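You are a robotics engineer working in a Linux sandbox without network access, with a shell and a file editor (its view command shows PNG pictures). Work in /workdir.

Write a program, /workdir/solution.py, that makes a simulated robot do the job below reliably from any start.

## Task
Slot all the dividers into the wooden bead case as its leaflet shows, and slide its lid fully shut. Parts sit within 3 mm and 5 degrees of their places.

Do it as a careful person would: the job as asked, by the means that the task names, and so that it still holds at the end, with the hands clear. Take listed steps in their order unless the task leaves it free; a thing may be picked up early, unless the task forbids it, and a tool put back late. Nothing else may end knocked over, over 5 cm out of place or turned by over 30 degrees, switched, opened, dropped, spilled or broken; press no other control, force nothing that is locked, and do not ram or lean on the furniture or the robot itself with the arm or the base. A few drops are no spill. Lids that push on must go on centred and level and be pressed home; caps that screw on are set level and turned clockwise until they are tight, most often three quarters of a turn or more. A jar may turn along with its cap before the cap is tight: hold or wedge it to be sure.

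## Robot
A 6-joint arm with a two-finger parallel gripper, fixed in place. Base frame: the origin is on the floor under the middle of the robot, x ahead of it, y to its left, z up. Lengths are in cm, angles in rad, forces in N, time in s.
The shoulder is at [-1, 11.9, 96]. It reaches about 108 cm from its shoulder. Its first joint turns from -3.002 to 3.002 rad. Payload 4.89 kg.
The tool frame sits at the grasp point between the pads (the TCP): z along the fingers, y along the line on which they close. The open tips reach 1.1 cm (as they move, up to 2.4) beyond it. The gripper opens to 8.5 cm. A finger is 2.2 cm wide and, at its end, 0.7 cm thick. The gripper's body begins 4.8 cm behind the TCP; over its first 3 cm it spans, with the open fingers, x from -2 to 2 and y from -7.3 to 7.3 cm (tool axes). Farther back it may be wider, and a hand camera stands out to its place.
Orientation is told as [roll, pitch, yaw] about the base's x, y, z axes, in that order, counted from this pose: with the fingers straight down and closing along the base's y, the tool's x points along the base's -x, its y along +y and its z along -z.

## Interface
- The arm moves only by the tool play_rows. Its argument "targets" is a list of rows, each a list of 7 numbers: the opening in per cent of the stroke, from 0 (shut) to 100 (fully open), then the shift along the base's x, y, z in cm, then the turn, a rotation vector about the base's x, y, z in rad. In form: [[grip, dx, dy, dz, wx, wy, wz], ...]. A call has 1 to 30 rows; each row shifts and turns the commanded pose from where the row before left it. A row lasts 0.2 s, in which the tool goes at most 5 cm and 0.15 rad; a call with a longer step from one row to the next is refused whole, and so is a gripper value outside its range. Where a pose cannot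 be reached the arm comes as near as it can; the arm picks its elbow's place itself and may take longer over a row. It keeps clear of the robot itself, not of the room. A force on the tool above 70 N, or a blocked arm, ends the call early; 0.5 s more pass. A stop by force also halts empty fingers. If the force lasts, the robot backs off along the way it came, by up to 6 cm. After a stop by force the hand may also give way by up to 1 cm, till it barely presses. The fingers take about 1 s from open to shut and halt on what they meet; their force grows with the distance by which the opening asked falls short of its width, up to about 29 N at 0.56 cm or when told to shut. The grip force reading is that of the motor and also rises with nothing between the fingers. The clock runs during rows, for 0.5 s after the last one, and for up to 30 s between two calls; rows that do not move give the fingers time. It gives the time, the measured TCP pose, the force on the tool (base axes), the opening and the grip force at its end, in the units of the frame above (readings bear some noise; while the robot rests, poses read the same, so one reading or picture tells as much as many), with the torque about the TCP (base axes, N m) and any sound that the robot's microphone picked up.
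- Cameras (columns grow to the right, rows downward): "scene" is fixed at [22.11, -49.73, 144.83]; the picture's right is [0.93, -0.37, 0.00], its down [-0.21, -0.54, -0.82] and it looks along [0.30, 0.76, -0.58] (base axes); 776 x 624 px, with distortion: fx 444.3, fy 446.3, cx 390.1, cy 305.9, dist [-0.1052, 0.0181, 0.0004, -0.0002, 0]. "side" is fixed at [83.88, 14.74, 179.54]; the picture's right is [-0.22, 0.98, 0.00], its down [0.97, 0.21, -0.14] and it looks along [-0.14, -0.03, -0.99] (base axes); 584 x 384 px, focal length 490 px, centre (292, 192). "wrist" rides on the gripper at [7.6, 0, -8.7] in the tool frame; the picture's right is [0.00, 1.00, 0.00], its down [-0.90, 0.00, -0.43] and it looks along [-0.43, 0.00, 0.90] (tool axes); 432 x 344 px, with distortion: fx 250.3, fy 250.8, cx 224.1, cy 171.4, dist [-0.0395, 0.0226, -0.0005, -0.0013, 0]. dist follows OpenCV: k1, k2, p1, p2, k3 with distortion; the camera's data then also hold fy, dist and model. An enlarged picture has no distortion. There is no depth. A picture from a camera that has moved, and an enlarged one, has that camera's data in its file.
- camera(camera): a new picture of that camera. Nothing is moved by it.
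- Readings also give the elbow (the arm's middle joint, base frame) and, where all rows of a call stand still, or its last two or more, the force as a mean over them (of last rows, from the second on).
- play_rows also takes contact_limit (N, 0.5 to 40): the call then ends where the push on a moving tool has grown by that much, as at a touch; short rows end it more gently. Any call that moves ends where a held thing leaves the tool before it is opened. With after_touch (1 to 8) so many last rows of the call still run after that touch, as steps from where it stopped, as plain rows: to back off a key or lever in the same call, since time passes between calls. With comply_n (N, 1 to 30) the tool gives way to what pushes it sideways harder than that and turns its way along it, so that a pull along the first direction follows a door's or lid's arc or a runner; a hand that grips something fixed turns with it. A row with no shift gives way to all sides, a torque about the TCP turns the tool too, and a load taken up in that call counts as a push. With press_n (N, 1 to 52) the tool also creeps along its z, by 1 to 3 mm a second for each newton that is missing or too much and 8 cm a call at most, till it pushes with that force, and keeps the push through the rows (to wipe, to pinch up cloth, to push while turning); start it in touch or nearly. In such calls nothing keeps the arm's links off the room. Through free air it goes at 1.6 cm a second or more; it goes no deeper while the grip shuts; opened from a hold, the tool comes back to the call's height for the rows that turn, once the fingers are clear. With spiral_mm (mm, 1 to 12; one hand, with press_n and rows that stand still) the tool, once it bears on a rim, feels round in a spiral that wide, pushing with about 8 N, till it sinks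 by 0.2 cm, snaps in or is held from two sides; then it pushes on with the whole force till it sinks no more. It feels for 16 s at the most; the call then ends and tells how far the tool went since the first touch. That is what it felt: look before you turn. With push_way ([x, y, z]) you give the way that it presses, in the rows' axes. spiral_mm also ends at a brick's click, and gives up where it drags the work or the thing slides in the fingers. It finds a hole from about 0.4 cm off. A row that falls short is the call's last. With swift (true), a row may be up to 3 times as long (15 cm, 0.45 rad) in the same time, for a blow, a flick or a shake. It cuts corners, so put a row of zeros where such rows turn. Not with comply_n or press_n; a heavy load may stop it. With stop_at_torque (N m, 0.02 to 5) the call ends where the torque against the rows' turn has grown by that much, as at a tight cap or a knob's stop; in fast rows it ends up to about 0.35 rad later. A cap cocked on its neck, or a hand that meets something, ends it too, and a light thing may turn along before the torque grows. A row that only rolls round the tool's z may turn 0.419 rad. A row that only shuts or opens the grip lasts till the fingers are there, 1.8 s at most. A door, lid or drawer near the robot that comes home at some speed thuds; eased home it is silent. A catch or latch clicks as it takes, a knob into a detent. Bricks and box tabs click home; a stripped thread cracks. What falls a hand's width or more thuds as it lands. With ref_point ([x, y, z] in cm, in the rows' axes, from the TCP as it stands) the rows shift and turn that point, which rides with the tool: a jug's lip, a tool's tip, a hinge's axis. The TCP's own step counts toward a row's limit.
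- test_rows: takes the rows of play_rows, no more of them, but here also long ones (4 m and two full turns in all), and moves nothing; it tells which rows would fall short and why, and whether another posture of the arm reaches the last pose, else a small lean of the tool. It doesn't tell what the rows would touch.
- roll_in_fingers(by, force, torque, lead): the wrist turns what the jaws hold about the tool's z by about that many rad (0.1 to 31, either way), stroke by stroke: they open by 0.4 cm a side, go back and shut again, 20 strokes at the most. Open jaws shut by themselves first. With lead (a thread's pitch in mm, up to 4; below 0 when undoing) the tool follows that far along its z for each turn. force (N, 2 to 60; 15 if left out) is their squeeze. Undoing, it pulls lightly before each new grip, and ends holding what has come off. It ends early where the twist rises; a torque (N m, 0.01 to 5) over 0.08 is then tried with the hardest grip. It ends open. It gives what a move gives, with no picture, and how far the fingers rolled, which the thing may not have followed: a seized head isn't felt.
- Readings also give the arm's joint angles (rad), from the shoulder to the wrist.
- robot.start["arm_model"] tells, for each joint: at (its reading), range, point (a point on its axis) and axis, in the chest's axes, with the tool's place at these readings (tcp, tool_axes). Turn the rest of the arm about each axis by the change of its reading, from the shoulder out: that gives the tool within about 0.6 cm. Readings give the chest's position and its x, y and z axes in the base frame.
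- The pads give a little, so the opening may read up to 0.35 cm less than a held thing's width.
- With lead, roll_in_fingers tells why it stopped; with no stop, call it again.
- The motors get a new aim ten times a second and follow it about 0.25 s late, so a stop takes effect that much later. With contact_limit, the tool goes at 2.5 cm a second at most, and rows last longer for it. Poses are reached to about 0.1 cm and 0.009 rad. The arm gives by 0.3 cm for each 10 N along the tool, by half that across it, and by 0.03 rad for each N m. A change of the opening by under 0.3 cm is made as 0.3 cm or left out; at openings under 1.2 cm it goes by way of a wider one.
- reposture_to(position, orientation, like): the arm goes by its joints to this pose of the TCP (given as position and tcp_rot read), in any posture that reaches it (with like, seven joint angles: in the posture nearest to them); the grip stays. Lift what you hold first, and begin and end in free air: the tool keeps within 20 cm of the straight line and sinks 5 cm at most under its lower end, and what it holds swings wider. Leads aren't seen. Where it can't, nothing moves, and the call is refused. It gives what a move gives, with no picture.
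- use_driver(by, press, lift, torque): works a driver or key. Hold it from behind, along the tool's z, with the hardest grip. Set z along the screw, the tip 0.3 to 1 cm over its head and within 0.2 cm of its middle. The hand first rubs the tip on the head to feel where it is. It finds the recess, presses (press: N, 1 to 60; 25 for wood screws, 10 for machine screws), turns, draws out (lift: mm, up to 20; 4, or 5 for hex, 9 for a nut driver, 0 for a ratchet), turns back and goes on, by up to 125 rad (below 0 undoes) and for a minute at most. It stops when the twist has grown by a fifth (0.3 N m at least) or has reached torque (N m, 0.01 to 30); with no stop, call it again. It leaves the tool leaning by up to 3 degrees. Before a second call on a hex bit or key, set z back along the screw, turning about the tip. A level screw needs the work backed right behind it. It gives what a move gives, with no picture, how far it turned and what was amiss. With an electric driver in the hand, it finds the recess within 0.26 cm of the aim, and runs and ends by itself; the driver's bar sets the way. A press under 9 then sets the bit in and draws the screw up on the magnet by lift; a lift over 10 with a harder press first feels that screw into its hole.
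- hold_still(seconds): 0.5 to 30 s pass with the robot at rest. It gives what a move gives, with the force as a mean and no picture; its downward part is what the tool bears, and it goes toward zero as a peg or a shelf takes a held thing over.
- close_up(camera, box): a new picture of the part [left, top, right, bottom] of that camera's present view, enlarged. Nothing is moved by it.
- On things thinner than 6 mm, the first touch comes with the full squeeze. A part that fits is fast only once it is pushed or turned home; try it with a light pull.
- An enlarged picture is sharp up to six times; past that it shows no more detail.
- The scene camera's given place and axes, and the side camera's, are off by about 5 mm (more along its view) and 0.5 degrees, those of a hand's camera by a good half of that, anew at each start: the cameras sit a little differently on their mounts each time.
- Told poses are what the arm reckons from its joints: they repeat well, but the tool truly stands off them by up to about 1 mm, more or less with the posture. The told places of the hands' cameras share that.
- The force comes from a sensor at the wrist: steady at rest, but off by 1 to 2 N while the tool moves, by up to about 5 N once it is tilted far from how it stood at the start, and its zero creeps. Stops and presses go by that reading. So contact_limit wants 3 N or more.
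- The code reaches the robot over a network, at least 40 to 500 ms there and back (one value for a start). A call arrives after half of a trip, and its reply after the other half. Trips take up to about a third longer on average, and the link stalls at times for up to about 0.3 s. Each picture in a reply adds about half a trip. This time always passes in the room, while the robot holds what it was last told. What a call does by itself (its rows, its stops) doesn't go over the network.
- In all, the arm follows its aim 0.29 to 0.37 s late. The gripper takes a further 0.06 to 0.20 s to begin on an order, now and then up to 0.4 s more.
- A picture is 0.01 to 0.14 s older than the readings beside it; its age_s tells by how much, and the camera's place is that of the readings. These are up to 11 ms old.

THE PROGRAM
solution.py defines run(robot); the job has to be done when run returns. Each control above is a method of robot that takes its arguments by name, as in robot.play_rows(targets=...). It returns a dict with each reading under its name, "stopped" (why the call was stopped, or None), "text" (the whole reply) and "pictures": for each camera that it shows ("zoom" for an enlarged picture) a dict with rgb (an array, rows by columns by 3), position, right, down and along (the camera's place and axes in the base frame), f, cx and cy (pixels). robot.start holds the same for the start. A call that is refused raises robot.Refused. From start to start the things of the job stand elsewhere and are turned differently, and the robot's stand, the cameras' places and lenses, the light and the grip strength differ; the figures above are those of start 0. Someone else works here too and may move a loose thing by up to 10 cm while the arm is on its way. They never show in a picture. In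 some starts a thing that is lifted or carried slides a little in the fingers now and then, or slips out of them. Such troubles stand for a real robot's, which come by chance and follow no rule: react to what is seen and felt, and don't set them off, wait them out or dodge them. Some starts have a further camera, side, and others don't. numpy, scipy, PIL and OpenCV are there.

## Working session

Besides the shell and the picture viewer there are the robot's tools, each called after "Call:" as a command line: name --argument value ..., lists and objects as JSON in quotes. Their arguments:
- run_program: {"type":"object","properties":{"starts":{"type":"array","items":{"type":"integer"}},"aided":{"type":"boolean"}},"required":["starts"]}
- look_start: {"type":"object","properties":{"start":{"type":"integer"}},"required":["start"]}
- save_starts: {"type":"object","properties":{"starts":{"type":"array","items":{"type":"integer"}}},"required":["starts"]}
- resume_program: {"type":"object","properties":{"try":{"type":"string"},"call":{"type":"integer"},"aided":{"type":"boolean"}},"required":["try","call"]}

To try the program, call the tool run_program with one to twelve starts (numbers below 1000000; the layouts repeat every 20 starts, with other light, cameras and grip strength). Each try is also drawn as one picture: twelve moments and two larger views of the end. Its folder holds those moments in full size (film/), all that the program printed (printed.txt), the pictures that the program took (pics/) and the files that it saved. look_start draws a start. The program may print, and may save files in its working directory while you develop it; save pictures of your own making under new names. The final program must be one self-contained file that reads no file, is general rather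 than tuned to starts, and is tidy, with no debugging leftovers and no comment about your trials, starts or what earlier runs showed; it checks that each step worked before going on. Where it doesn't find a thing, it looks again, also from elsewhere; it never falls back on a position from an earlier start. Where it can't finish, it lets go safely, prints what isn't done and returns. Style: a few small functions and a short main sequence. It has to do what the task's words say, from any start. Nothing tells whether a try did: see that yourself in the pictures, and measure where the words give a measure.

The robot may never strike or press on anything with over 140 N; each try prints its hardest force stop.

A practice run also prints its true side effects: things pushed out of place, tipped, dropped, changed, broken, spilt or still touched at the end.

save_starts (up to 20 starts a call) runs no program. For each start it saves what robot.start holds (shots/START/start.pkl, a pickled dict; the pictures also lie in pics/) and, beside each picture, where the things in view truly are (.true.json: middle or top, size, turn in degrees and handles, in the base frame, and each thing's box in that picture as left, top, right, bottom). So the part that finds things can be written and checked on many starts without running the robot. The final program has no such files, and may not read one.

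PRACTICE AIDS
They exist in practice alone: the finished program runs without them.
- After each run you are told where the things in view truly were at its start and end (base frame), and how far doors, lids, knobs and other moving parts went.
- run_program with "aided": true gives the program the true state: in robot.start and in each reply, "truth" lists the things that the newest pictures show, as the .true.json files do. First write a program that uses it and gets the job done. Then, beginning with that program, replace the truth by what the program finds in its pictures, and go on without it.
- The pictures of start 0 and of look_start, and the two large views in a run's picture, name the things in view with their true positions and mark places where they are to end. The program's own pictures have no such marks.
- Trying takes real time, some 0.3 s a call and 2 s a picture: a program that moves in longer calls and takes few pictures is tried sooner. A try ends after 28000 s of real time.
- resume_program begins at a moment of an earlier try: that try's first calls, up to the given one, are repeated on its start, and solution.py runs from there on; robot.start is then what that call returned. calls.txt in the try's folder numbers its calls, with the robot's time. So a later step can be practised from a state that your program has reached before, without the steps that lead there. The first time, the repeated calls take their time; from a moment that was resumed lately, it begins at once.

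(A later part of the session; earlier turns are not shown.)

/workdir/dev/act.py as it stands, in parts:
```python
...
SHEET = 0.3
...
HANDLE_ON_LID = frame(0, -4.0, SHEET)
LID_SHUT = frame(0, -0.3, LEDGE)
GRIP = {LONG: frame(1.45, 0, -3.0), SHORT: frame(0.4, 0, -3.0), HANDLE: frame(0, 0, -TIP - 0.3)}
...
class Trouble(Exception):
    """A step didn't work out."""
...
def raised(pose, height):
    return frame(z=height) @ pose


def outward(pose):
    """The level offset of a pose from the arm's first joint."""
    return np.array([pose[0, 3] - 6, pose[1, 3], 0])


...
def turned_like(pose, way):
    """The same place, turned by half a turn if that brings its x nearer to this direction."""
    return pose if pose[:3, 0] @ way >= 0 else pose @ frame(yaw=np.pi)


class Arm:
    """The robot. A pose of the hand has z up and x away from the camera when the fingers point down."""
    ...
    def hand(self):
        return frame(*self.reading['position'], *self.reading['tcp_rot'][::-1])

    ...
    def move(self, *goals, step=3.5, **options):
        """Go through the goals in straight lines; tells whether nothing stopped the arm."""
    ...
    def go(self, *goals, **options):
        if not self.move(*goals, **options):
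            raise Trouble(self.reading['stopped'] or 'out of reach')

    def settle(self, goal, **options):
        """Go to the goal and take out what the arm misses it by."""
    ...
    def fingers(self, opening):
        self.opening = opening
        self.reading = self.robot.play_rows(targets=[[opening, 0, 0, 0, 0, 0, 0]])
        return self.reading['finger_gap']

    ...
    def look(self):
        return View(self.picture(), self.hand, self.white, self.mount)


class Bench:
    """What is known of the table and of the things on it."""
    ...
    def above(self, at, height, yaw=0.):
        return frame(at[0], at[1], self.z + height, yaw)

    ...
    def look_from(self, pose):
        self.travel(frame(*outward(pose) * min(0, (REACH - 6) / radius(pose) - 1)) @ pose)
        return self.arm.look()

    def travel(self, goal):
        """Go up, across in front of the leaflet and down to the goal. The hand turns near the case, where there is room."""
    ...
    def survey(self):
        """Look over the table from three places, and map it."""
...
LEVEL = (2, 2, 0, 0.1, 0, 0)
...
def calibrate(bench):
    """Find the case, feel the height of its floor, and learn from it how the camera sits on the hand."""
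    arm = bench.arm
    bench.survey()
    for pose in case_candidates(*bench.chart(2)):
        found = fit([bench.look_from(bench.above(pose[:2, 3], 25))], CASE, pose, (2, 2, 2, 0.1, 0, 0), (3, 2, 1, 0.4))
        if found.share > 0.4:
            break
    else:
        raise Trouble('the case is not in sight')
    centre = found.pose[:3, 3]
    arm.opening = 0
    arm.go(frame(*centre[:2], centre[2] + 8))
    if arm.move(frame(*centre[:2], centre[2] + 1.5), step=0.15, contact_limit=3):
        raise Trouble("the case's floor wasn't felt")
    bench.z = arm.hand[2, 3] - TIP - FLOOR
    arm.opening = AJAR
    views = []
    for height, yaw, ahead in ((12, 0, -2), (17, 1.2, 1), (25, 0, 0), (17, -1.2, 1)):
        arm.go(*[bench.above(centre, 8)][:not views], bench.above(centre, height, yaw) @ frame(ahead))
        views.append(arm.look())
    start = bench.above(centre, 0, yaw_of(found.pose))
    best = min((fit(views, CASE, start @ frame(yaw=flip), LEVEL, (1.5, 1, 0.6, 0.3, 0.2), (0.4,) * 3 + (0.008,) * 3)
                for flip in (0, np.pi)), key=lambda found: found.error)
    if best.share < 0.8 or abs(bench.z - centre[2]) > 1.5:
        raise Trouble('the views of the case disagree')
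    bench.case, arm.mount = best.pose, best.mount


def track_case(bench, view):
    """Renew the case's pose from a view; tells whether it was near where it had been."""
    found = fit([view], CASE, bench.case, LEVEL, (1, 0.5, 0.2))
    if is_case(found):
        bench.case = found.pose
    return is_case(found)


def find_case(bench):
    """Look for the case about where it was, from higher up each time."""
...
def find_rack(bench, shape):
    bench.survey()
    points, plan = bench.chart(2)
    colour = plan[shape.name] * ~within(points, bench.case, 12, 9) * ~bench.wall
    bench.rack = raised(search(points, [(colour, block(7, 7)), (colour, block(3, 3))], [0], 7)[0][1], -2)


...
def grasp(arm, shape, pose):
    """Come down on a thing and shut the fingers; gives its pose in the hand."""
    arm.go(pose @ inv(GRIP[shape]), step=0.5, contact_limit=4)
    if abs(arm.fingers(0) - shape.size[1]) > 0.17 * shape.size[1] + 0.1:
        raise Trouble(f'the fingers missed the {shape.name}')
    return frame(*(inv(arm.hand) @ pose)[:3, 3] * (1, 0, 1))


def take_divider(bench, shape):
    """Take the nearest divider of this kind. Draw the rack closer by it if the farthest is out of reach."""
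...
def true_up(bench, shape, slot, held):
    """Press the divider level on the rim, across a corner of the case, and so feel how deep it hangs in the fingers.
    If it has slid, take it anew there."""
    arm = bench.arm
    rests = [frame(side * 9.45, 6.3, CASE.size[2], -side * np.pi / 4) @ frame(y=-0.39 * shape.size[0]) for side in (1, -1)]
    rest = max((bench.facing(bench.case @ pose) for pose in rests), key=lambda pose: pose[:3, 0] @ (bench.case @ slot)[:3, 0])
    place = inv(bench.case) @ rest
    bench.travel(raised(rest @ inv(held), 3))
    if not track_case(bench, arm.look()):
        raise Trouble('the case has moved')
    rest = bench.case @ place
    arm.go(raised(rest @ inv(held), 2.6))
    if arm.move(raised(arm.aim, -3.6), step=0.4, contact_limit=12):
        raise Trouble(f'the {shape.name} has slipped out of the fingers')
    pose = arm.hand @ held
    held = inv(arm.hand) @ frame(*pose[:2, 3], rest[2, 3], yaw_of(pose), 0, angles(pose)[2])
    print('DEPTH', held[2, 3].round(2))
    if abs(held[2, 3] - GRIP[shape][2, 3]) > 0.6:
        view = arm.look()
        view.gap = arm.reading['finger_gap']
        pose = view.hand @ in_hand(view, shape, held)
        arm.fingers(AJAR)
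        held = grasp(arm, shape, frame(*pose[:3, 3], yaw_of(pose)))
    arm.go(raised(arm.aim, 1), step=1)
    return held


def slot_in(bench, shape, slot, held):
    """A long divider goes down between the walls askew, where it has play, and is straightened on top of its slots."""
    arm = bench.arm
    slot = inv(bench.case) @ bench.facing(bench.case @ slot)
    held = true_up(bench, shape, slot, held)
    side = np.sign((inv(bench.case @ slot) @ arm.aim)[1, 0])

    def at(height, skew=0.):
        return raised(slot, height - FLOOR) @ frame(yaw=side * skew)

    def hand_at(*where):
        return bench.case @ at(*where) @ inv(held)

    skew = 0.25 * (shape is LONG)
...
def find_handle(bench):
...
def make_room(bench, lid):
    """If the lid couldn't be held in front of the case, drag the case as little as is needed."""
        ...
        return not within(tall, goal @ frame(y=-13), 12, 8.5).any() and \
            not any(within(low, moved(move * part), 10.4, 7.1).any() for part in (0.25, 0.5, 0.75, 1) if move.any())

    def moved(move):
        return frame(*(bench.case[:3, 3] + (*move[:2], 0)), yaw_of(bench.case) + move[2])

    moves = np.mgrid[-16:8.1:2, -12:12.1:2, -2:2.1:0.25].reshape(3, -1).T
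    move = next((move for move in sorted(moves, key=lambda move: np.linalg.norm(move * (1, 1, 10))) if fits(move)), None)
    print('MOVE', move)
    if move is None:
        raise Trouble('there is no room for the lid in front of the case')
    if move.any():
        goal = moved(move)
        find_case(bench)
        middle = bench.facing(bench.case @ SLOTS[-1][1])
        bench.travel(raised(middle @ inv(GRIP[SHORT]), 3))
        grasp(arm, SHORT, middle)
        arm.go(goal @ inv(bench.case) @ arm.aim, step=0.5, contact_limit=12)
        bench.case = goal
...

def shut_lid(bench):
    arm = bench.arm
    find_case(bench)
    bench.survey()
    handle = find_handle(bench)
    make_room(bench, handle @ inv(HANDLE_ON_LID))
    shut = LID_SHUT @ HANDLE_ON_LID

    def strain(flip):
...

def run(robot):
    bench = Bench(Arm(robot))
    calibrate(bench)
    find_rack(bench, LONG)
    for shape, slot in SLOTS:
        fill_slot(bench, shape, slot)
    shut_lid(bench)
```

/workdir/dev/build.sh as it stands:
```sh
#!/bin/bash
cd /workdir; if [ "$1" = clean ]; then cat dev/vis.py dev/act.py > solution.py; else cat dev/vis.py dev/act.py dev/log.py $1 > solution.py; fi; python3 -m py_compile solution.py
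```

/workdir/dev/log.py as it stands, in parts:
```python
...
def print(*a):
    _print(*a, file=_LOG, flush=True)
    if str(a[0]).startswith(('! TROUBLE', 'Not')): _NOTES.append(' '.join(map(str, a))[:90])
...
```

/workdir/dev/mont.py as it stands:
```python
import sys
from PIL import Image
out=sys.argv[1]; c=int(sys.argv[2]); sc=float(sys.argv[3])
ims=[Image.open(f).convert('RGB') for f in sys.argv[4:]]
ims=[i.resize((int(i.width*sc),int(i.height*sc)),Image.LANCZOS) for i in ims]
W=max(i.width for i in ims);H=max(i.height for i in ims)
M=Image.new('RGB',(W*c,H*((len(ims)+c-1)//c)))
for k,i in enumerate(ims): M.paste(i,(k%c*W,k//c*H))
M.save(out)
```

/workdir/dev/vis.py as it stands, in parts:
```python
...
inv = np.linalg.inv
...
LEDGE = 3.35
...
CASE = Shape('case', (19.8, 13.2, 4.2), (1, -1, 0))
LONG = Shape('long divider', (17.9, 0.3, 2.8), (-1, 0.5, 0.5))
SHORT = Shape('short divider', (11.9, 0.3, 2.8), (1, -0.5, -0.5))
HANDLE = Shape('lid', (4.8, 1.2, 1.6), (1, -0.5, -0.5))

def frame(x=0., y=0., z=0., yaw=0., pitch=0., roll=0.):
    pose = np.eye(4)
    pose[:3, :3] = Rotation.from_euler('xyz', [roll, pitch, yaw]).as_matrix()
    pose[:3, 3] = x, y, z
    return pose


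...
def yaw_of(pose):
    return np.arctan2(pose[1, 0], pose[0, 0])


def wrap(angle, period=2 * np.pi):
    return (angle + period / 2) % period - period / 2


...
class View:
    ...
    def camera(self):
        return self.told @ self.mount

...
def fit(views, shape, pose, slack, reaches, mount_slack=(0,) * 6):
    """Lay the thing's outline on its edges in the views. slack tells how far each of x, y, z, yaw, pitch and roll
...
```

View /tmp/m.png

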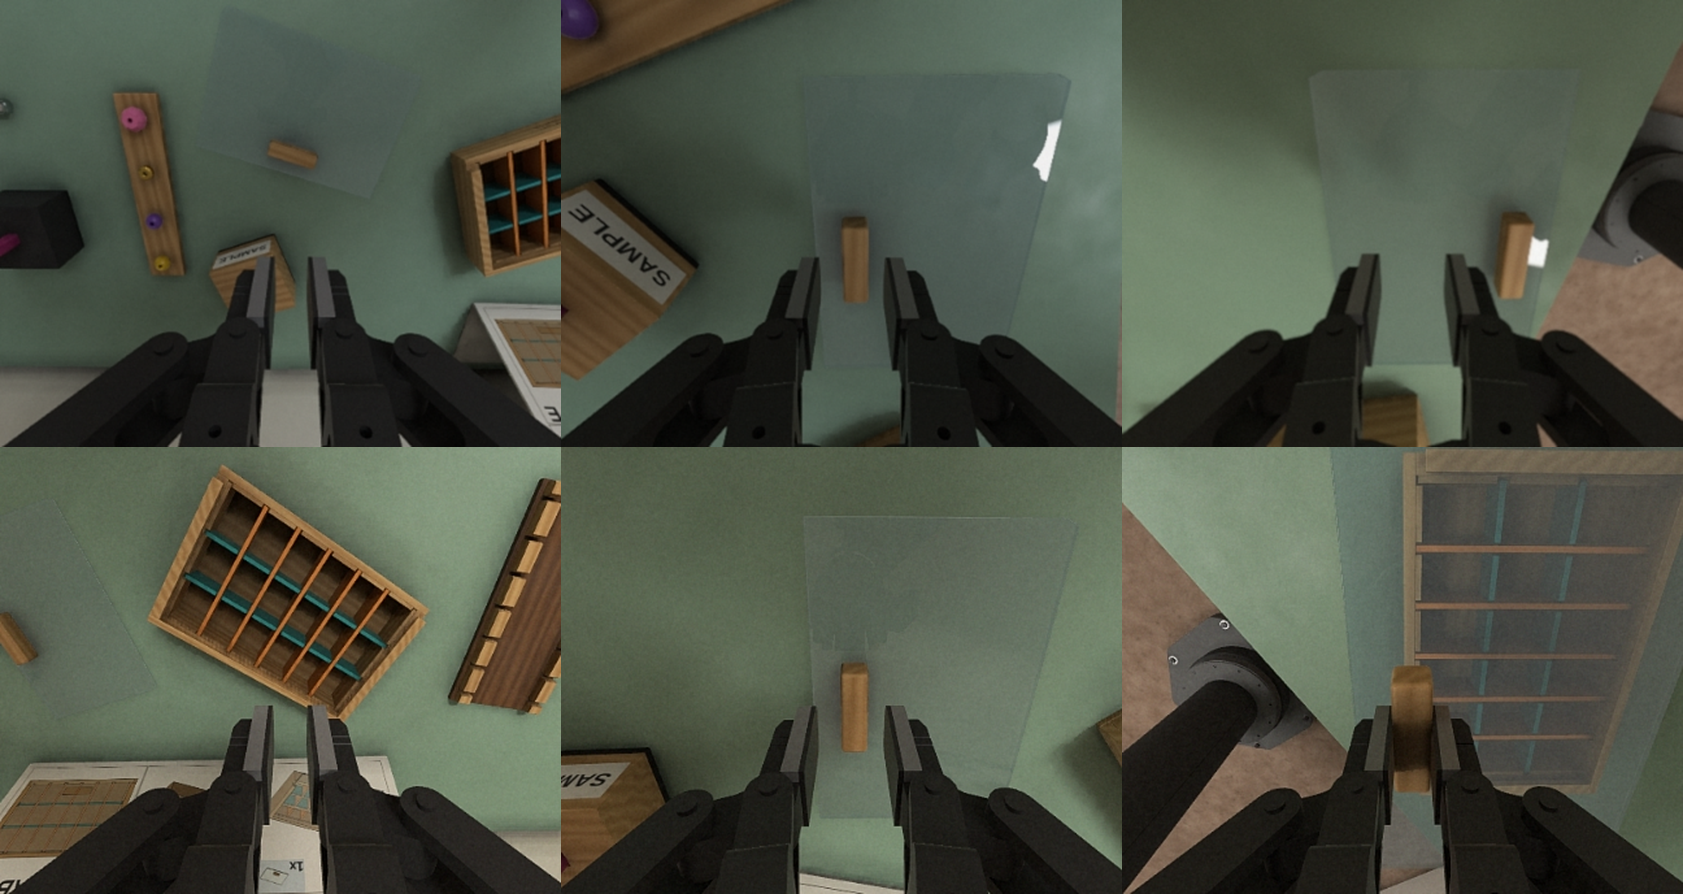

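```bash
cd /workdir; sed -i "s/HANDLE = Shape('lid', (4.8, 1.2, 1.6)/HANDLE = Shape('lid', (4.8, 1.3, 1.6)/" dev/vis.py; python3 - <<'E'
s=open('dev/act.py').read()
s=s.replace('''    place = inv(bench.case) @ rest
    bench.travel(raised(rest @ inv(held), 3))
    if not track_case(bench, arm.look()):
        raise Trouble('the case has moved')
    rest = bench.case @ place
    arm.go(raised(rest @ inv(held), 2.6))
''','''    arm.go(raised(rest @ inv(held), 2.6))
''')
s=s.replace('''    held = true_up(bench, shape, slot, held)
''','''    bench.travel(raised(bench.case @ slot @ inv(held), 7))
    if not track_case(bench, arm.look()):
        raise Trouble('the case has moved')
    held = true_up(bench, shape, slot, held)
''')
a=s.index("def shut_lid"); b=s.index("def run(")
s=s[:a]+'''def take_lid(bench):
    """Make room in front of the case and lift the lid by its handle; gives the handle's pose in the hand."""
    arm = bench.arm
    find_case(bench)
    bench.survey()
    handle = find_handle(bench)
    make_room(bench, handle @ inv(HANDLE_ON_LID))

    def strain(flip):
        poses = [pose @ flip for pose in (handle, bench.case, bench.case @ frame(y=-16))]
        return max(abs(wrap(yaw_of(pose) - np.arctan2(*outward(pose)[1::-1]))) for pose in poses)

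    flip = min((np.eye(4), frame(yaw=np.pi)), key=strain)
    arm.opening = 30
    bench.travel(raised(handle @ flip @ inv(GRIP[HANDLE]), 6) @ frame(2))
    found = fit([arm.look()], HANDLE, handle, LEVEL, (0.6, 0.3, 0.15))
    if found.share < 0.5 or found.counts[0] < 10:
        raise Trouble('the lid has moved')
    arm.go(raised(found.pose @ flip @ inv(GRIP[HANDLE]), 2))
    held = grasp(arm, HANDLE, found.pose @ flip) @ flip
    arm.go(raised(arm.aim, 2), step=0.5)
    return held


def slide_lid(bench, held):
    arm = bench.arm

    def hand_at(depth, height, nose=0., skew=0.):
        """The hand's pose with the lid's leading edge that far past the case's front and over the ledge."""
        lid = frame(0, depth - 6.6, LEDGE + height, roll=-nose) @ frame(y=-6.3, yaw=skew)
        return bench.case @ lid @ HANDLE_ON_LID @ inv(held)

    bench.travel(hand_at(10.5, 11))
    if not track_case(bench, arm.look()):
        raise Trouble('the case has moved')
    rest = hand_at(11.5, CASE.size[2] - LEDGE, skew=0.25)
    arm.go(raised(rest, 2))
    if arm.move(raised(rest, -1), step=0.4, contact_limit=10):
        raise Trouble('the lid has slipped out of the fingers')
    pose = arm.hand @ held
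    held = inv(arm.hand) @ frame(*pose[:2, 3], bench.z + CASE.size[2] + SHEET, yaw_of(pose))
    print('DEPTH', held[2, 3].round(2))
    view = arm.look()
    fit([view], HANDLE, view.hand @ held, (0.5, 0, 0, 0, 0, 0), (0.6, 0.3, 0.15))
    arm.go(raised(arm.aim, 2), hand_at(0.5, 2.8, 0.03))
    arm.look()
    arm.settle(hand_at(0.5, 0.5, 0.03), step=1, contact_limit=5)
    arm.go(hand_at(0.5, -0.08, 0.03), step=0.2, contact_limit=5)
    arm.go(hand_at(2.0, -0.05, 0.03), step=0.2, contact_limit=5)
    arm.go(hand_at(3.0, 0.03), step=0.2, contact_limit=5)
    arm.look()
    arm.go(hand_at(6, 0.03), step=0.5, contact_limit=5)
    arm.look()
    play = (arm.fingers(22) - 1.4) / 2
    arm.move(hand_at(12.6 + play + 0.4, 0.1), step=0.4, contact_limit=8)
    handle = arm.hand @ held @ frame(y=-play)
    arm.go(frame(*-bench.case[:3, 1] * play) @ arm.aim)
    arm.go(raised(arm.aim, 4), step=1)
    find_case(bench)
    found = fit([arm.look()], HANDLE, bench.case @ LID_SHUT @ HANDLE_ON_LID, LEVEL, (0.6, 0.3, 0.15))
    print('LEFT', (inv(bench.case) @ handle)[:3, 3].round(2), (inv(bench.case) @ found.pose)[:3, 3].round(2))


def shut_lid(bench):
    for _ in range(3):
        try:
            held = take_lid(bench)
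            break
        except Trouble:
            pass
    slide_lid(bench, held)


'''+s[b:]
s=s.replace("    print('MOVE', move)\n","    print('MOVE', move)\n    pickle.dump(dict(points=points, plan=plan, tall=tall, low=low, case=bench.case, lid=lid, rack=bench.rack, wall=bench.wall, front=bench.front), open('room.pkl', 'wb'))\n")
open('dev/act.py','w').write(s)
E
dev/build.sh
```

```text
(no output)
```

Call:
run_program --starts '[40,43,44,45,47,48,50,53]' --aided true

```text
start 40: the program ran to its end; ended at 126 s after 65 calls; force stops 0; side effects: none; picture: runs/011_start40/film.png
truly, at the start (base frame, cm): wooden bead case middle [75.5, 5.4, 76.1], turned 88.0 degrees; long divider middle [84.1, 29.2, 76.0], turned -108.0 degrees; long divider middle [92.7, 26.4, 76.0], turned -108.0 degrees; short divider middle [78.4, 31.0, 76.0], turned -108.0 degrees; short divider middle [81.2, 30.1, 76.0], turned -108.0 degrees; short divider middle [87.0, 28.2, 76.0], turned -108.0 degrees; short divider middle [89.8, 27.3, 76.0], turned -108.0 degrees; short divider middle [95.5, 25.5, 76.0], turned -108.0 degrees; sliding lid middle [72.4, -14.7, 74.9], turned -5.0 degrees; pink melon bead middle [70.1, -46.0, 75.8], turned -90.0 degrees
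truly, at the end (base frame, cm): wooden bead case middle [75.7, 5.4, 76.1], turned 88.0 degrees; long divider middle [73.8, 5.5, 75.8], turned 88.0 degrees; long divider middle [92.7, 26.4, 76.0], turned -108.0 degrees; short divider middle [78.4, 31.0, 76.0], turned -108.0 degrees; short divider middle [81.2, 30.1, 76.0], turned -108.0 degrees; short divider middle [87.0, 28.2, 76.0], turned -108.0 degrees; short divider middle [89.8, 27.3, 76.0], turned -108.0 degrees; short divider middle [95.5, 25.5, 76.0], turned -108.0 degrees; sliding lid middle [72.4, -14.7, 74.9], turned -5.0 degrees; case leaflet middle [95.1, -5.2, 88.9], turned -88.0 degrees; divider rack middle [87.0, 28.2, 74.8], turned -108.0 degrees; sample stand middle [87.1, -35.5, 82.3], turned -70.0 degrees
ENDED not seated
1 troubles ! TROUBLE in fill_slot not seated

start 43: the program ran to its end; ended at 572 s after 279 calls; force stops 0; side effects: none; picture: runs/011_start43/film.png
truly, at the start (base frame, cm): wooden bead case middle [73.9, -2.0, 76.1], turned 93.0 degrees; long divider middle [61.2, 32.1, 76.0], turned -81.0 degrees; long divider middle [70.1, 33.4, 76.0], turned -81.0 degrees; short divider middle [55.3, 31.2, 76.0], turned -81.0 degrees; short divider middle [58.3, 31.6, 76.0], turned -81.0 degrees; short divider middle [64.2, 32.5, 76.0], turned -81.0 degrees; short divider middle [67.2, 33.0, 76.0], turned -81.0 degrees; short divider middle [73.1, 33.8, 76.0], turned -81.0 degrees; sliding lid middle [56.9, -16.1, 74.9], turned 100.0 degrees; case leaflet middle [89.1, 10.0, 88.9], turned -90.0 degrees; divider rack middle [64.2, 32.5, 74.8], turned -81.0 degrees
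truly, at the end (base frame, cm): wooden bead case middle [65.8, 1.6, 76.1], turned 163.0 degrees; long divider middle [65.3, -0.2, 75.8], turned -17.0 degrees; long divider middle [66.4, 3.4, 75.8], turned -17.0 degrees; short divider middle [71.3, -0.1, 75.8], turned 73.0 degrees; short divider middle [60.2, 3.3, 75.8], turned 73.0 degrees; short divider middle [68.6, 0.8, 75.8], turned 73.0 degrees; short divider middle [63.0, 2.5, 75.8], turned 73.0 degrees; short divider middle [65.8, 1.6, 75.8], turned 73.0 degrees; sliding lid middle [65.9, 1.9, 78.2], turned 163.0 degrees; case leaflet middle [89.1, 10.0, 88.9], turned -90.0 degrees; divider rack middle [64.5, 32.6, 74.8], turned -82.0 degrees; sample stand middle [77.1, -30.5, 82.3], turned -70.0 degrees
FINISHED
0 troubles

start 44: the program ran to its end; ended at 349 s after 171 calls; force stops 0; side effects: none; picture: runs/011_start44/film.png
truly, at the start (base frame, cm): wooden bead case middle [74.6, 4.0, 76.1], turned -123.0 degrees; long divider middle [70.4, 28.3, 76.0], turned -101.0 degrees; long divider middle [79.2, 26.6, 76.0], turned -101.0 degrees; short divider middle [64.5, 29.5, 76.0], turned -101.0 degrees; short divider middle [67.4, 28.9, 76.0], turned -101.0 degrees; short divider middle [73.3, 27.8, 76.0], turned -101.0 degrees; short divider middle [76.3, 27.2, 76.0], turned -101.0 degrees; short divider middle [82.2, 26.1, 76.0], turned -101.0 degrees; sliding lid middle [74.5, -18.6, 74.9], turned 17.0 degrees; divider rack middle [73.3, 27.8, 74.8], turned -101.0 degrees
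truly, at the end (base frame, cm): wooden bead case middle [74.7, 4.0, 76.1], turned -124.0 degrees; long divider middle [76.3, 2.9, 75.8], turned 56.0 degrees; long divider middle [73.1, 5.0, 75.8], turned 56.0 degrees; short divider middle [71.5, -0.9, 75.8], turned -33.0 degrees; short divider middle [77.9, 8.8, 75.8], turned -34.0 degrees; short divider middle [73.3, 27.8, 76.0], turned -101.0 degrees; short divider middle [76.1, 27.2, 76.0], turned -101.0 degrees; short divider middle [82.1, 26.1, 76.0], turned -101.0 degrees; sliding lid middle [74.5, -18.6, 74.9], turned 17.0 degrees
ENDED stopped in row 5: the held thing left the tool; the commanded pose is now the measured one
2 troubles ! TROUBLE in slot_in stopped in row 5: the held thing left the tool; the commanded pose is

start 45: the program ran to its end; ended at 614 s after 276 calls; force stops 0; side effects: none; picture: runs/011_start45/film.png
truly, at the start (base frame, cm): wooden bead case middle [71.6, 0.1, 76.1], turned 96.0 degrees; long divider middle [74.9, 30.4, 76.0], turned -90.0 degrees; long divider middle [83.9, 30.4, 76.0], turned -90.0 degrees; short divider middle [68.9, 30.4, 76.0], turned -90.0 degrees; short divider middle [71.9, 30.4, 76.0], turned -90.0 degrees; short divider middle [77.9, 30.4, 76.0], turned -90.0 degrees; short divider middle [80.9, 30.4, 76.0], turned -90.0 degrees; short divider middle [86.9, 30.4, 76.0], turned -90.0 degrees; sliding lid middle [71.9, -23.5, 74.9], turned 108.0 degrees
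truly, at the end (base frame, cm): wooden bead case middle [69.2, 0.1, 76.1], turned 82.0 degrees; long divider middle [67.3, 0.3, 75.8], turned -98.0 degrees; long divider middle [71.1, -0.2, 75.8], turned -98.0 degrees; short divider middle [68.4, -5.7, 75.8], turned -8.0 degrees; short divider middle [70.0, 5.8, 75.8], turned -8.0 degrees; short divider middle [68.8, -2.8, 75.8], turned -8.0 degrees; short divider middle [69.6, 2.9, 75.8], turned -8.0 degrees; short divider middle [69.2, 0.1, 75.8], turned -9.0 degrees; sliding lid middle [69.5, 0.0, 78.2], turned 82.0 degrees; case leaflet middle [96.8, 1.9, 88.9], turned -97.0 degrees; divider rack middle [77.9, 30.4, 74.8], turned -90.0 degrees; sample stand middle [87.1, -35.5, 82.3], turned -70.0 degrees
FINISHED
0 troubles

start 47: the program ran to its end; ended at 204 s after 98 calls; force stops 0; side effects: none; picture: runs/011_start47/film.png
truly, at the start (base frame, cm): wooden bead case middle [57.7, 10.0, 76.1], turned 83.0 degrees; long divider middle [73.3, 34.3, 76.0], turned -81.0 degrees; long divider middle [82.2, 35.8, 76.0], turned -81.0 degrees; short divider middle [67.4, 33.3, 76.0], turned -81.0 degrees; short divider middle [70.3, 33.8, 76.0], turned -81.0 degrees; short divider middle [76.2, 34.8, 76.0], turned -81.0 degrees; short divider middle [79.2, 35.3, 76.0], turned -81.0 degrees; short divider middle [85.1, 36.3, 76.0], turned -81.0 degrees; sliding lid middle [65.6, -12.0, 74.9], turned 3.0 degrees; case leaflet middle [83.2, 2.1, 88.9], turned -90.0 degrees; divider rack middle [76.2, 34.8, 74.8], turned -81.0 degrees
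truly, at the end (base frame, cm): wooden bead case middle [58.0, 9.9, 76.1], turned 83.0 degrees; long divider middle [56.2, 10.2, 75.8], turned 83.0 degrees; long divider middle [59.9, 9.7, 75.8], turned 83.0 degrees; short divider middle [67.6, 33.4, 76.0], turned -80.0 degrees; short divider middle [70.5, 33.9, 76.0], turned -80.0 degrees; short divider middle [76.5, 34.8, 76.0], turned -80.0 degrees; short divider middle [79.4, 35.3, 76.0], turned -80.0 degrees; short divider middle [85.3, 36.3, 76.0], turned -80.0 degrees; sliding lid middle [65.6, -12.0, 74.9], turned 3.0 degrees; case leaflet middle [83.2, 2.1, 88.9], turned -90.0 degrees; divider rack middle [76.5, 34.8, 74.8], turned -80.0 degrees; sample stand middle [77.1, -30.5, 82.3], turned -70.0 degrees
ENDED not seated
1 troubles ! TROUBLE in fill_slot not seated

start 48: the program ran to its end; ended at 294 s after 143 calls; force stops 0; side effects: none; picture: runs/011_start48/film.png
truly, at the start (base frame, cm): wooden bead case middle [60.2, -4.8, 76.1], turned -11.0 degrees; long divider middle [60.8, 18.5, 76.0], turned -102.0 degrees; long divider middle [69.6, 16.6, 76.0], turned -102.0 degrees; short divider middle [55.0, 19.8, 76.0], turned -102.0 degrees; short divider middle [57.9, 19.2, 76.0], turned -102.0 degrees; short divider middle [63.7, 17.9, 76.0], turned -102.0 degrees; short divider middle [66.7, 17.3, 76.0], turned -102.0 degrees; short divider middle [72.5, 16.0, 76.0], turned -102.0 degrees; sliding lid middle [56.8, -31.5, 74.9], turned 83.0 degrees; case leaflet middle [83.1, 2.3, 88.9], turned -88.0 degrees
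truly, at the end (base frame, cm): wooden bead case middle [60.2, -4.8, 76.1], turned -11.0 degrees; long divider middle [60.6, -2.9, 75.8], turned 169.0 degrees; long divider middle [59.9, -6.6, 75.8], turned 169.0 degrees; short divider middle [54.5, 10.2, 76.3], turned -103.0 degrees; short divider middle [54.6, -3.6, 75.8], turned -101.0 degrees; short divider middle [63.6, 17.9, 76.0], turned -103.0 degrees; short divider middle [66.5, 17.3, 76.0], turned -103.0 degrees; short divider middle [72.4, 16.0, 76.0], turned -103.0 degrees; sliding lid middle [56.8, -31.5, 74.9], turned 83.0 degrees; divider rack middle [63.6, 17.9, 74.8], turned -103.0 degrees
ENDED stopped in row 9: the held thing left the tool; the commanded pose is now the measured one
2 troubles ! TROUBLE in slot_in stopped in row 9: the held thing left the tool; the commanded pose is

start 50: the program ran to its end; ended at 604 s after 269 calls; force stops 0; side effects: none; picture: runs/011_start50/film.png
truly, at the start (base frame, cm): wooden bead case middle [67.3, 10.7, 76.1], turned -12.0 degrees; long divider middle [66.1, 30.0, 76.0], turned -76.0 degrees; long divider middle [74.9, 32.3, 76.0], turned -76.0 degrees; short divider middle [60.3, 28.5, 76.0], turned -76.0 degrees; short divider middle [63.2, 29.3, 76.0], turned -76.0 degrees; short divider middle [69.0, 30.8, 76.0], turned -76.0 degrees; short divider middle [72.0, 31.5, 76.0], turned -76.0 degrees; short divider middle [77.8, 33.0, 76.0], turned -76.0 degrees; sliding lid middle [68.4, -14.8, 74.9], turned 8.0 degrees; divider rack middle [69.0, 30.8, 74.8], turned -76.0 degrees
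truly, at the end (base frame, cm): wooden bead case middle [67.3, 10.9, 76.1], turned -12.0 degrees; long divider middle [67.7, 12.7, 75.8], turned -12.0 degrees; long divider middle [66.9, 9.0, 75.8], turned -12.0 degrees; short divider middle [61.6, 12.1, 75.8], turned 78.0 degrees; short divider middle [73.0, 9.7, 75.8], turned 78.0 degrees; short divider middle [64.4, 11.5, 75.8], turned 78.0 degrees; short divider middle [70.1, 10.3, 75.8], turned 78.0 degrees; short divider middle [67.3, 10.8, 75.8], turned 78.0 degrees; sliding lid middle [67.3, 10.6, 78.2], turned -12.0 degrees; case leaflet middle [89.2, 10.0, 88.9], turned -90.0 degrees; divider rack middle [68.9, 30.7, 74.8], turned -75.0 degrees
FINISHED
0 troubles

start 53: the program ran to its end; ended at 329 s after 169 calls; force stops 0; side effects: none; picture: runs/011_start53/film.png
truly, at the start (base frame, cm): wooden bead case middle [60.1, 9.3, 76.1], turned 99.0 degrees; long divider middle [66.3, 32.8, 76.0], turned -64.0 degrees; long divider middle [74.4, 36.7, 76.0], turned -64.0 degrees; short divider middle [60.9, 30.2, 76.0], turned -64.0 degrees; short divider middle [63.6, 31.5, 76.0], turned -64.0 degrees; short divider middle [69.0, 34.1, 76.0], turned -64.0 degrees; short divider middle [71.7, 35.4, 76.0], turned -64.0 degrees; short divider middle [77.1, 38.0, 76.0], turned -64.0 degrees; sliding lid middle [56.2, -20.3, 74.9], turned 94.0 degrees; pink melon bead middle [55.1, -41.0, 75.8], turned -90.0 degrees; gold spacer bead middle [60.3, -41.0, 75.4], turned -90.0 degrees; sample stand middle [72.1, -30.5, 82.3], turned -70.0 degrees; pin board middle [62.9, -41.0, 74.7], turned -90.0 degrees; purple round bead middle [65.5, -41.0, 75.7], turned -90.0 degrees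; yellow round bead middle [70.7, -41.0, 75.7], turned -90.0 degrees; bare pen middle [66.1, -54.0, 82.2], turned -90.0 degrees
truly, at the end (base frame, cm): wooden bead case middle [60.2, 9.3, 76.1], turned 99.0 degrees; long divider middle [58.4, 9.0, 75.8], turned -81.0 degrees; long divider middle [62.1, 9.5, 75.8], turned -81.0 degrees; short divider middle [59.4, 15.0, 75.8], turned 9.0 degrees; short divider middle [61.2, 3.6, 75.8], turned 9.0 degrees; short divider middle [57.0, 33.4, 74.9], turned -75.0 degrees; short divider middle [71.9, 35.5, 76.0], turned -64.0 degrees; short divider middle [77.3, 38.1, 76.0], turned -64.0 degrees; sliding lid middle [56.2, -20.3, 74.9], turned 94.0 degrees; pink melon bead middle [55.1, -41.0, 75.8], turned -90.0 degrees; sample stand middle [72.1, -30.5, 82.3], turned -70.0 degrees; gold spacer bead middle [60.3, -41.0, 75.4], turned -90.0 degrees
ENDED stopped in row 9: the held thing left the tool; the commanded pose is now the measured one
2 troubles ! TROUBLE in slot_in stopped in row 9: the held thing left the tool; the commanded pose is
```

```bash
cd /workdir; for s in 40 47; do tail -12 runs/011_start$s/log.txt | cut -c1-150; done; for s in 44 48 53; do echo == $s; grep -B5 -A4 -m1 TROUBLE runs/011_start$s/log.txt | cut -c1-260;  done; for s in 43 44 45 48 50 53; do echo "$s $(grep -E '^(DEPTH|MOVE|LEFT)' runs/011_start$s/log.txt | tr '\n' ' ')"; done
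```

```text
ENTER [-0.1, 0.6, 0.3] [-0.01  0.1   0.02]
  60 t117.5 n15 [73.66, 4.28, 77.32] [-0.009, -0.004, 1.532] F [0.5, 0.5, 1.3] T [-0.08, 0.03, 0.01] gap 0.29 stopped in row 15: the force on the tool
SHORT -0.02
  61 t118.8 n1 [73.58, 4.3, 77.3] [-0.009, -0.004, 1.531] F [0.4, 0.6, 0.5] T [-0.08, 0.06, 0.01] gap 1.27 
  62 t120.4 n4 [73.57, 4.3, 80.83] [-0.009, -0.004, 1.531] F [0.1, 0.5, 0.2] T [-0.07, 0.0, 0.0] gap 1.27 
> press_home long divider
  63 t122.0 n1 [73.19, 6.31, 80.83] [0.005, -0.002, 1.53] F [0.4, 0.2, 0.4] T [-0.02, 0.04, -0.01] gap 0.0 
  64 t124.6 n9 [73.18, 6.29, 79.11] [0.005, -0.002, 1.53] F [0.4, 0.1, 1.0] T [-0.01, 0.07, 0.01] gap 0.0 
  65 t125.5 n1 [73.17, 6.28, 80.13] [0.005, -0.002, 1.53] F [0.2, 0.4, 0.1] T [-0.05, 0.01, 0.01] gap 0.0 
PROUD -0.49
! TROUBLE in fill_slot not seated
ENDED not seated
ENTER [-0.4, 0.2, 0.5] [-0.07  0.02  0.02]
  93 t195.0 n14 [59.57, 8.37, 77.34] [0.002, 0.0, 1.45] F [-0.7, 0.3, 0.8] T [-0.07, -0.12, 0.02] gap 0.29 stopped in row 14: the force on the tool ch
SHORT -0.02
  94 t196.4 n1 [59.57, 8.37, 77.34] [0.002, 0.0, 1.45] F [-0.6, 0.3, 0.7] T [-0.06, -0.09, 0.01] gap 1.28 
  95 t198.1 n4 [59.53, 8.41, 80.83] [0.0, 0.0, 1.45] F [-0.5, 0.0, -0.5] T [0.0, -0.08, 0.0] gap 1.28 
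> press_home long divider
  96 t199.8 n1 [59.37, 10.44, 80.84] [0.0, 0.0, 1.45] F [-0.3, 0.0, 0.2] T [0.0, -0.05, -0.01] gap 0.0 
  97 t202.4 n9 [59.29, 10.45, 79.15] [0.002, 0.0, 1.45] F [-1.3, 0.3, 0.7] T [-0.03, -0.11, 0.0] gap 0.0 
  98 t203.4 n1 [59.34, 10.46, 80.16] [0.0, 0.0, 1.45] F [-0.8, 0.4, -0.3] T [-0.06, -0.12, 0.0] gap 0.0 
PROUD -0.44
! TROUBLE in fill_slot not seated
ENDED not seated
== 44
  161 t333.9 n1 [76.29, 27.55, 77.52] [-0.004, 0.002, -1.768] F [0.7, -0.4, 0.3] T [0.04, 0.07, 0.0] gap 0.29 
  162 t335.7 n5 [76.32, 27.55, 79.51] [-0.004, 0.0, -1.768] F [0.3, -0.4, -0.3] T [0.05, 0.04, -0.01] gap 0.29 
< take_divider [0.36, 0.0, -2.93] [0.0, 0.0, 0.0]
> slot_in short divider
  163 t337.4 n23 [75.98, 23.84, 84.43] [-0.004, 0.002, -1.768] F [-0.4, 0.2, 0.4] T [-0.04, -0.06, -0.02] gap 0.0 stopped in row 5: the held thing left the tool; the commanded pose is 
! TROUBLE in slot_in stopped in row 5: the held thing left the tool; the commanded pose is now the measured one
  164 camera  CASE [74.7, 4.0] -124.0 0
  165 t339.4 n5 [75.99, 23.84, 100.0] [-0.002, 0.002, -1.768] F [-0.1, -0.3, -0.4] T [0.03, -0.02, 0.0] gap 0.0 
  166 t343.1 n14 [47.96, 30.01, 113.02] [-0.001, -0.304, 0.002] F [0.7, -0.1, -0.4] T [0.03, 0.05, -0.01] gap 0.0 
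  167 camera  CASE [74.7, 4.0] -124.0 0
== 48
  133 t278.0 n1 [54.72, 19.5, 77.57] [0.003, 0.0, 1.355] F [-0.3, -0.8, 0.8] T [0.08, -0.06, 0.02] gap 0.28 
  134 t279.9 n5 [54.7, 19.51, 79.53] [0.003, 0.0, 1.355] F [-0.3, -0.7, -0.3] T [0.08, -0.06, 0.01] gap 0.28 
< take_divider [0.44, 0.0, -2.99] [0.0, 0.0, 0.0]
> slot_in short divider
  135 t282.5 n16 [54.64, 2.19, 84.45] [0.002, -0.003, 1.361] F [-0.1, -0.5, 0.7] T [0.05, -0.04, 0.01] gap 0.0 stopped in row 9: the held thing left the tool; the commanded pose is 
! TROUBLE in slot_in stopped in row 9: the held thing left the tool; the commanded pose is now the measured one
  136 camera  CASE [60.2, -4.8] -11.0 0
  137 t284.8 n5 [54.56, 2.23, 99.98] [0.002, 0.0, 1.361] F [0.1, -1.0, -0.4] T [0.13, 0.0, 0.01] gap 0.0 
  138 t287.9 n11 [48.01, -20.05, 113.05] [0.004, -0.3, -0.005] F [0.1, 1.0, 0.9] T [-0.15, 0.03, -0.04] gap 0.0 
  139 camera  CASE [60.2, -4.8] -11.0 0
== 53
  159 t315.4 n1 [69.03, 34.56, 77.52] [-0.002, 0.002, -1.115] F [-0.2, 0.0, -0.2] T [0.01, -0.04, 0.01] gap 0.27 
  160 t317.1 n5 [69.03, 34.57, 79.5] [-0.002, 0.002, -1.115] F [0.1, -0.6, -0.7] T [0.1, 0.04, -0.02] gap 0.27 
< take_divider [0.43, 0.0, -2.94] [0.0, 0.0, 0.0]
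> slot_in short divider
  161 t319.5 n30 [51.08, 34.16, 84.44] [0.002, 0.0, -1.115] F [-0.2, 0.2, -0.5] T [-0.01, -0.01, -0.01] gap 0.0 stopped in row 9: the held thing left the tool; the commanded pose is 
! TROUBLE in slot_in stopped in row 9: the held thing left the tool; the commanded pose is now the measured one
  162 camera  CASE [60.2, 9.3] 99.0 0
  163 t321.5 n5 [51.02, 34.15, 100.0] [0.0, 0.002, -1.115] F [-0.4, 0.2, -0.7] T [-0.02, -0.06, -0.01] gap 0.0 
  164 t324.0 n9 [48.0, 30.06, 112.94] [-0.002, -0.3, 0.002] F [0.7, -0.7, -0.6] T [0.12, 0.04, 0.0] gap 0.0 
  165 camera  CASE [60.2, 9.3] 99.0 0
43 DEPTH -2.9 DEPTH -2.9 DEPTH -2.96 DEPTH -2.89 DEPTH -2.89 DEPTH -2.91 DEPTH -2.92 MOVE [-8.    4.    1.25] DEPTH -2.66 LEFT [ 0.05 -4.26  3.56] [-0.07 -4.31  3.65] 
44 DEPTH -3.35 DEPTH -2.93 DEPTH -2.94 DEPTH -3.34 
45 DEPTH -2.9 DEPTH -3.0 DEPTH -2.93 DEPTH -2.88 DEPTH -2.98 DEPTH -2.96 DEPTH -3.02 MOVE [-2.    0.   -0.25] DEPTH -2.64 LEFT [-0.1  -4.24  3.57] [-0.03 -4.21  3.65] 
48 DEPTH -2.98 DEPTH -2.96 DEPTH -2.95 
50 DEPTH -2.98 DEPTH -2.93 DEPTH -3.0 DEPTH -3.4 DEPTH -2.95 DEPTH -2.95 DEPTH -2.84 MOVE [0. 0. 0.] DEPTH -2.63 LEFT [ 0.02 -4.23  3.61] [ 0.05 -4.28  3.65] 
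53 DEPTH -3.06 DEPTH -3.0 DEPTH -2.97 DEPTH -3.03 
```

```bash
cd /workdir; ls runs/011_start44/film runs/011_start44 | head -40; L(){ ls runs/$1/pics/*wrist.png | tail -$2 | head -1; }; python3 dev/mont.py /tmp/m.png 3 1.3 $(L 011_start44 4) $(L 011_start48 4) $(L 011_start53 4) $(L 011_start44 1) $(L 011_start48 1) $(L 011_start53 1)
```

```text
runs/011_start44:
calls.txt
film
film.png
log.txt
pics
printed.txt
solution.py

runs/011_start44/film:
00_0s.png
01_25s.png
02_44s.png
03_74s.png
04_94s.png
05_111s.png
06_141s.png
07_171s.png
08_203s.png
09_245s.png
10_302s.png
11_349s.png
```

View /tmp/m.png

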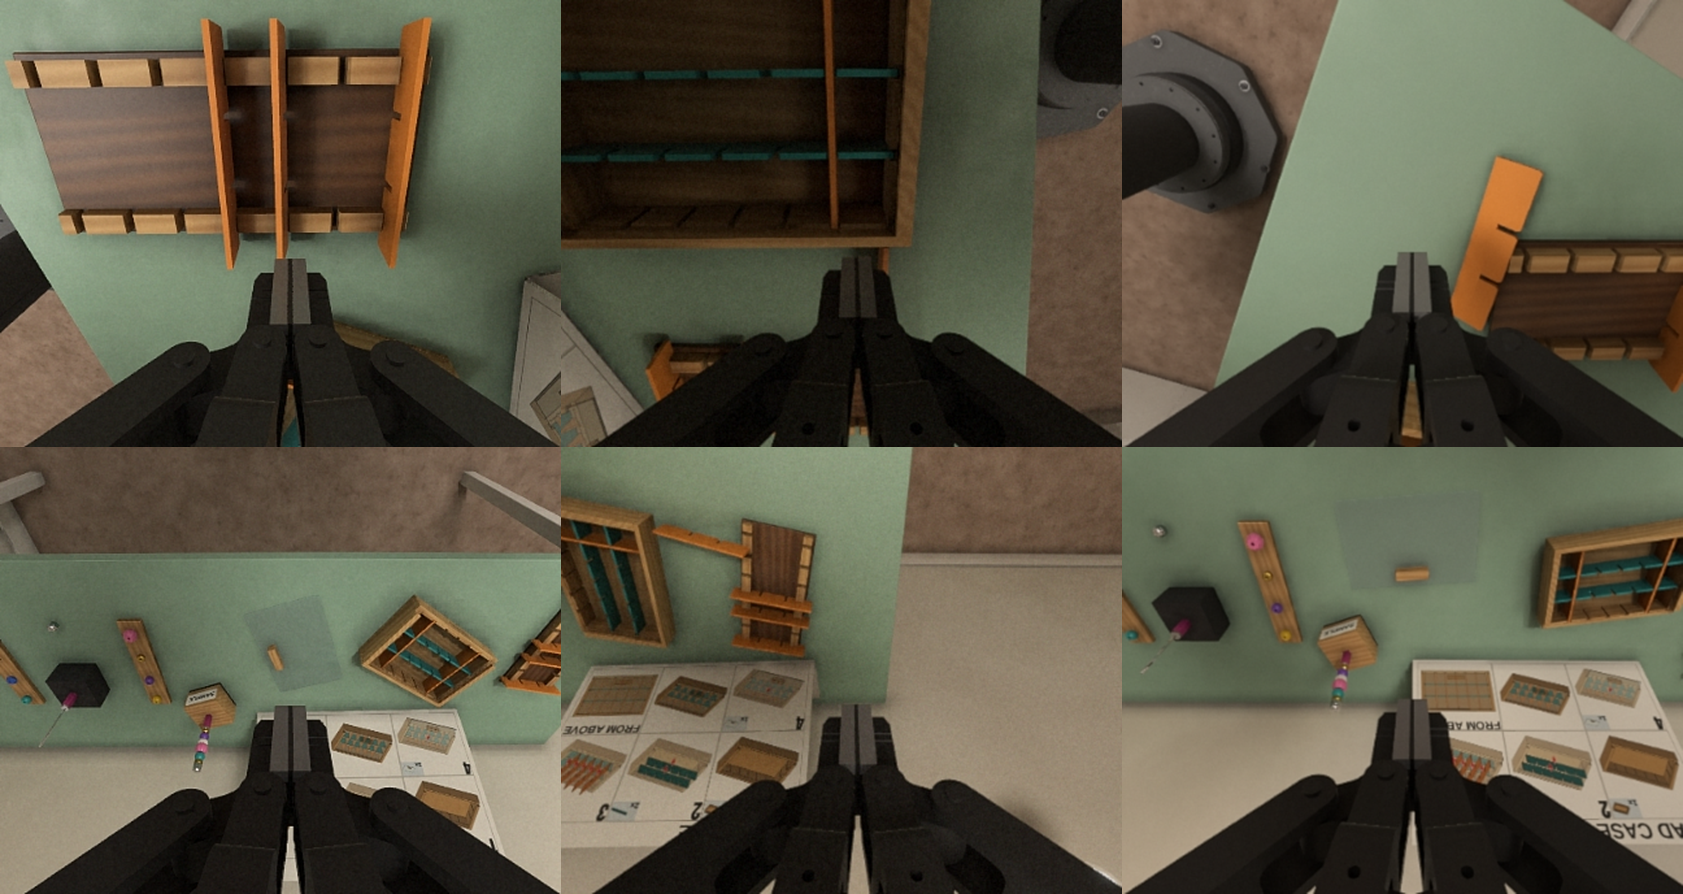

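```bash
cd /workdir; python3 - <<'E'
s=open('dev/act.py').read()
s=s.replace('''    arm.opening = 0
    arm.go(frame(*top[:2, 3], arm.aim[2, 3], yaw_of(top)))
''','''    arm.opening = 0
    arm.go(frame(*top[:2, 3], arm.aim[2, 3], yaw_of(top)))
    arm.fingers(0)
''')
open('dev/act.py','w').write(s)
E
cat > dev/x1.py <<'E'

def _flat(bench, shape, near):
    r = bench.arm.robot.camera(camera='wrist')
    t = min((t for t in r['truth'] if t['name'] == shape.name), key=lambda t: np.hypot(*(np.array(t['centre'][:2]) - near)))
    print('TRUTH', t['centre'], t['yaw'], t['tilt'])
    return t
def _run(robot):
    bench = Bench(Arm(robot)); arm = bench.arm
    calibrate(bench); find_rack(bench, LONG)
    spot = np.array([58., 8.])
    for shape, side, tilt in ((LONG, 1, 1.85), (SHORT, -1, 1.85), (SHORT, 1, 1.75)):
        held = take_divider(bench, shape)
        bench.travel(bench.above(spot, 4.0))
        arm.go(bench.above(spot, 4.0) @ frame(roll=0.3))
        arm.fingers(45)
        bench.look_from(bench.above(spot + (2, 0), 22))
        t = _flat(bench, shape, spot)
        grip = turned_like(bench.above(t['centre'], 0, np.radians(t['yaw'])), (1, 0, 0))
        arm.opening = 43
        bench.travel(raised(grip, 4))
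        arm.move(raised(grip, 1.5), step=0.2, contact_limit=3)
        print('TIP', arm.hand[2, 3] - bench.z, arm.reading['finger_gap'])
        print('GAP', arm.fingers(0))
        arm.go(raised(arm.aim, 2), step=0.5)
        up = frame(62, 8, bench.z + 26, -side * np.pi / 2)
        bench.travel(up)
        arm.go(up @ frame(roll=side * tilt))
        print(arm.reading['joint angles'])
        _flat(bench, shape, up[:2, 3]); robot.close_up(camera='scene', box=[150, 100, 650, 500])
        arm.fingers(41)
        arm.reading = robot.hold_still(seconds=1)
        _flat(bench, shape, up[:2, 3])
        print('GAP', arm.fingers(0))
        arm.go(up)
        _flat(bench, shape, up[:2, 3])
        bench.travel(bench.above((58, 30 if False else 18 + 4 * (tilt < 1.8) - 26 * (shape is LONG)), 3.0))
        arm.fingers(30)
        arm.go(raised(arm.aim, 8))
E
dev/build.sh dev/x1.py
```

```text
(no output)
```

Call:
run_program --starts '[46,59]' --aided true

```text
start 46: the program ran to its end; ended at 121 s after 52 calls; force stops 0; side effects: bc long1 on the floor; picture: runs/012_start46/film.png
truly, at the start (base frame, cm): wooden bead case middle [78.1, -10.2, 76.1], turned 160.0 degrees; long divider middle [76.2, 21.5, 76.0], turned -114.0 degrees; long divider middle [84.4, 17.8, 76.0], turned -114.0 degrees; short divider middle [70.8, 24.0, 76.0], turned -114.0 degrees; short divider middle [73.5, 22.8, 76.0], turned -114.0 degrees; short divider middle [79.0, 20.3, 76.0], turned -114.0 degrees; short divider middle [81.7, 19.0, 76.0], turned -114.0 degrees; short divider middle [87.2, 16.6, 76.0], turned -114.0 degrees; sliding lid middle [77.6, -36.5, 74.9], turned 102.0 degrees
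truly, at the end (base frame, cm): wooden bead case middle [78.1, -10.2, 76.1], turned 160.0 degrees; long divider middle [62.0, 12.6, 0.1], turned 24.0 degrees; long divider middle [84.5, 17.8, 76.0], turned -114.0 degrees; short divider middle [70.9, 23.9, 76.0], turned -114.0 degrees; short divider middle [73.6, 22.7, 76.0], turned -114.0 degrees; short divider middle [79.1, 20.2, 76.0], turned -114.0 degrees; short divider middle [81.8, 19.0, 76.0], turned -114.0 degrees; short divider middle [87.3, 16.5, 76.0], turned -114.0 degrees; sliding lid middle [77.6, -36.5, 74.9], turned 102.0 degrees; divider rack middle [79.1, 20.2, 74.8], turned -114.0 degrees; case leaflet middle [102.0, -8.5, 88.9], turned -92.0 degrees
ENDED out of reach
0 troubles

start 59: the program ran to its end; ended at 137 s after 56 calls; force stops 0; side effects: bc long1 on the floor; picture: runs/012_start59/film.png
truly, at the start (base frame, cm): wooden bead case middle [79.3, 10.5, 76.1], turned -20.0 degrees; long divider middle [82.7, 31.4, 76.0], turned -92.0 degrees; long divider middle [91.7, 31.1, 76.0], turned -92.0 degrees; short divider middle [76.7, 31.6, 76.0], turned -92.0 degrees; short divider middle [79.7, 31.5, 76.0], turned -92.0 degrees; short divider middle [85.7, 31.3, 76.0], turned -92.0 degrees; short divider middle [88.7, 31.2, 76.0], turned -92.0 degrees; short divider middle [94.7, 31.0, 76.0], turned -92.0 degrees; sliding lid middle [85.3, -7.4, 74.9], turned 1.0 degrees
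truly, at the end (base frame, cm): wooden bead case middle [79.3, 10.5, 76.1], turned -20.0 degrees; long divider middle [67.1, 22.5, 0.1], turned -138.0 degrees; long divider middle [91.8, 31.1, 76.0], turned -92.0 degrees; short divider middle [76.8, 31.6, 76.0], turned -92.0 degrees; short divider middle [79.8, 31.5, 76.0], turned -92.0 degrees; short divider middle [85.8, 31.3, 76.0], turned -92.0 degrees; short divider middle [88.8, 31.2, 76.0], turned -92.0 degrees; short divider middle [94.8, 31.0, 76.0], turned -92.0 degrees; sliding lid middle [85.3, -7.4, 74.9], turned 1.0 degrees; divider rack middle [85.8, 31.3, 74.8], turned -92.0 degrees; case leaflet middle [104.2, 10.0, 88.9], turned -90.0 degrees
ENDED out of reach
0 troubles
```

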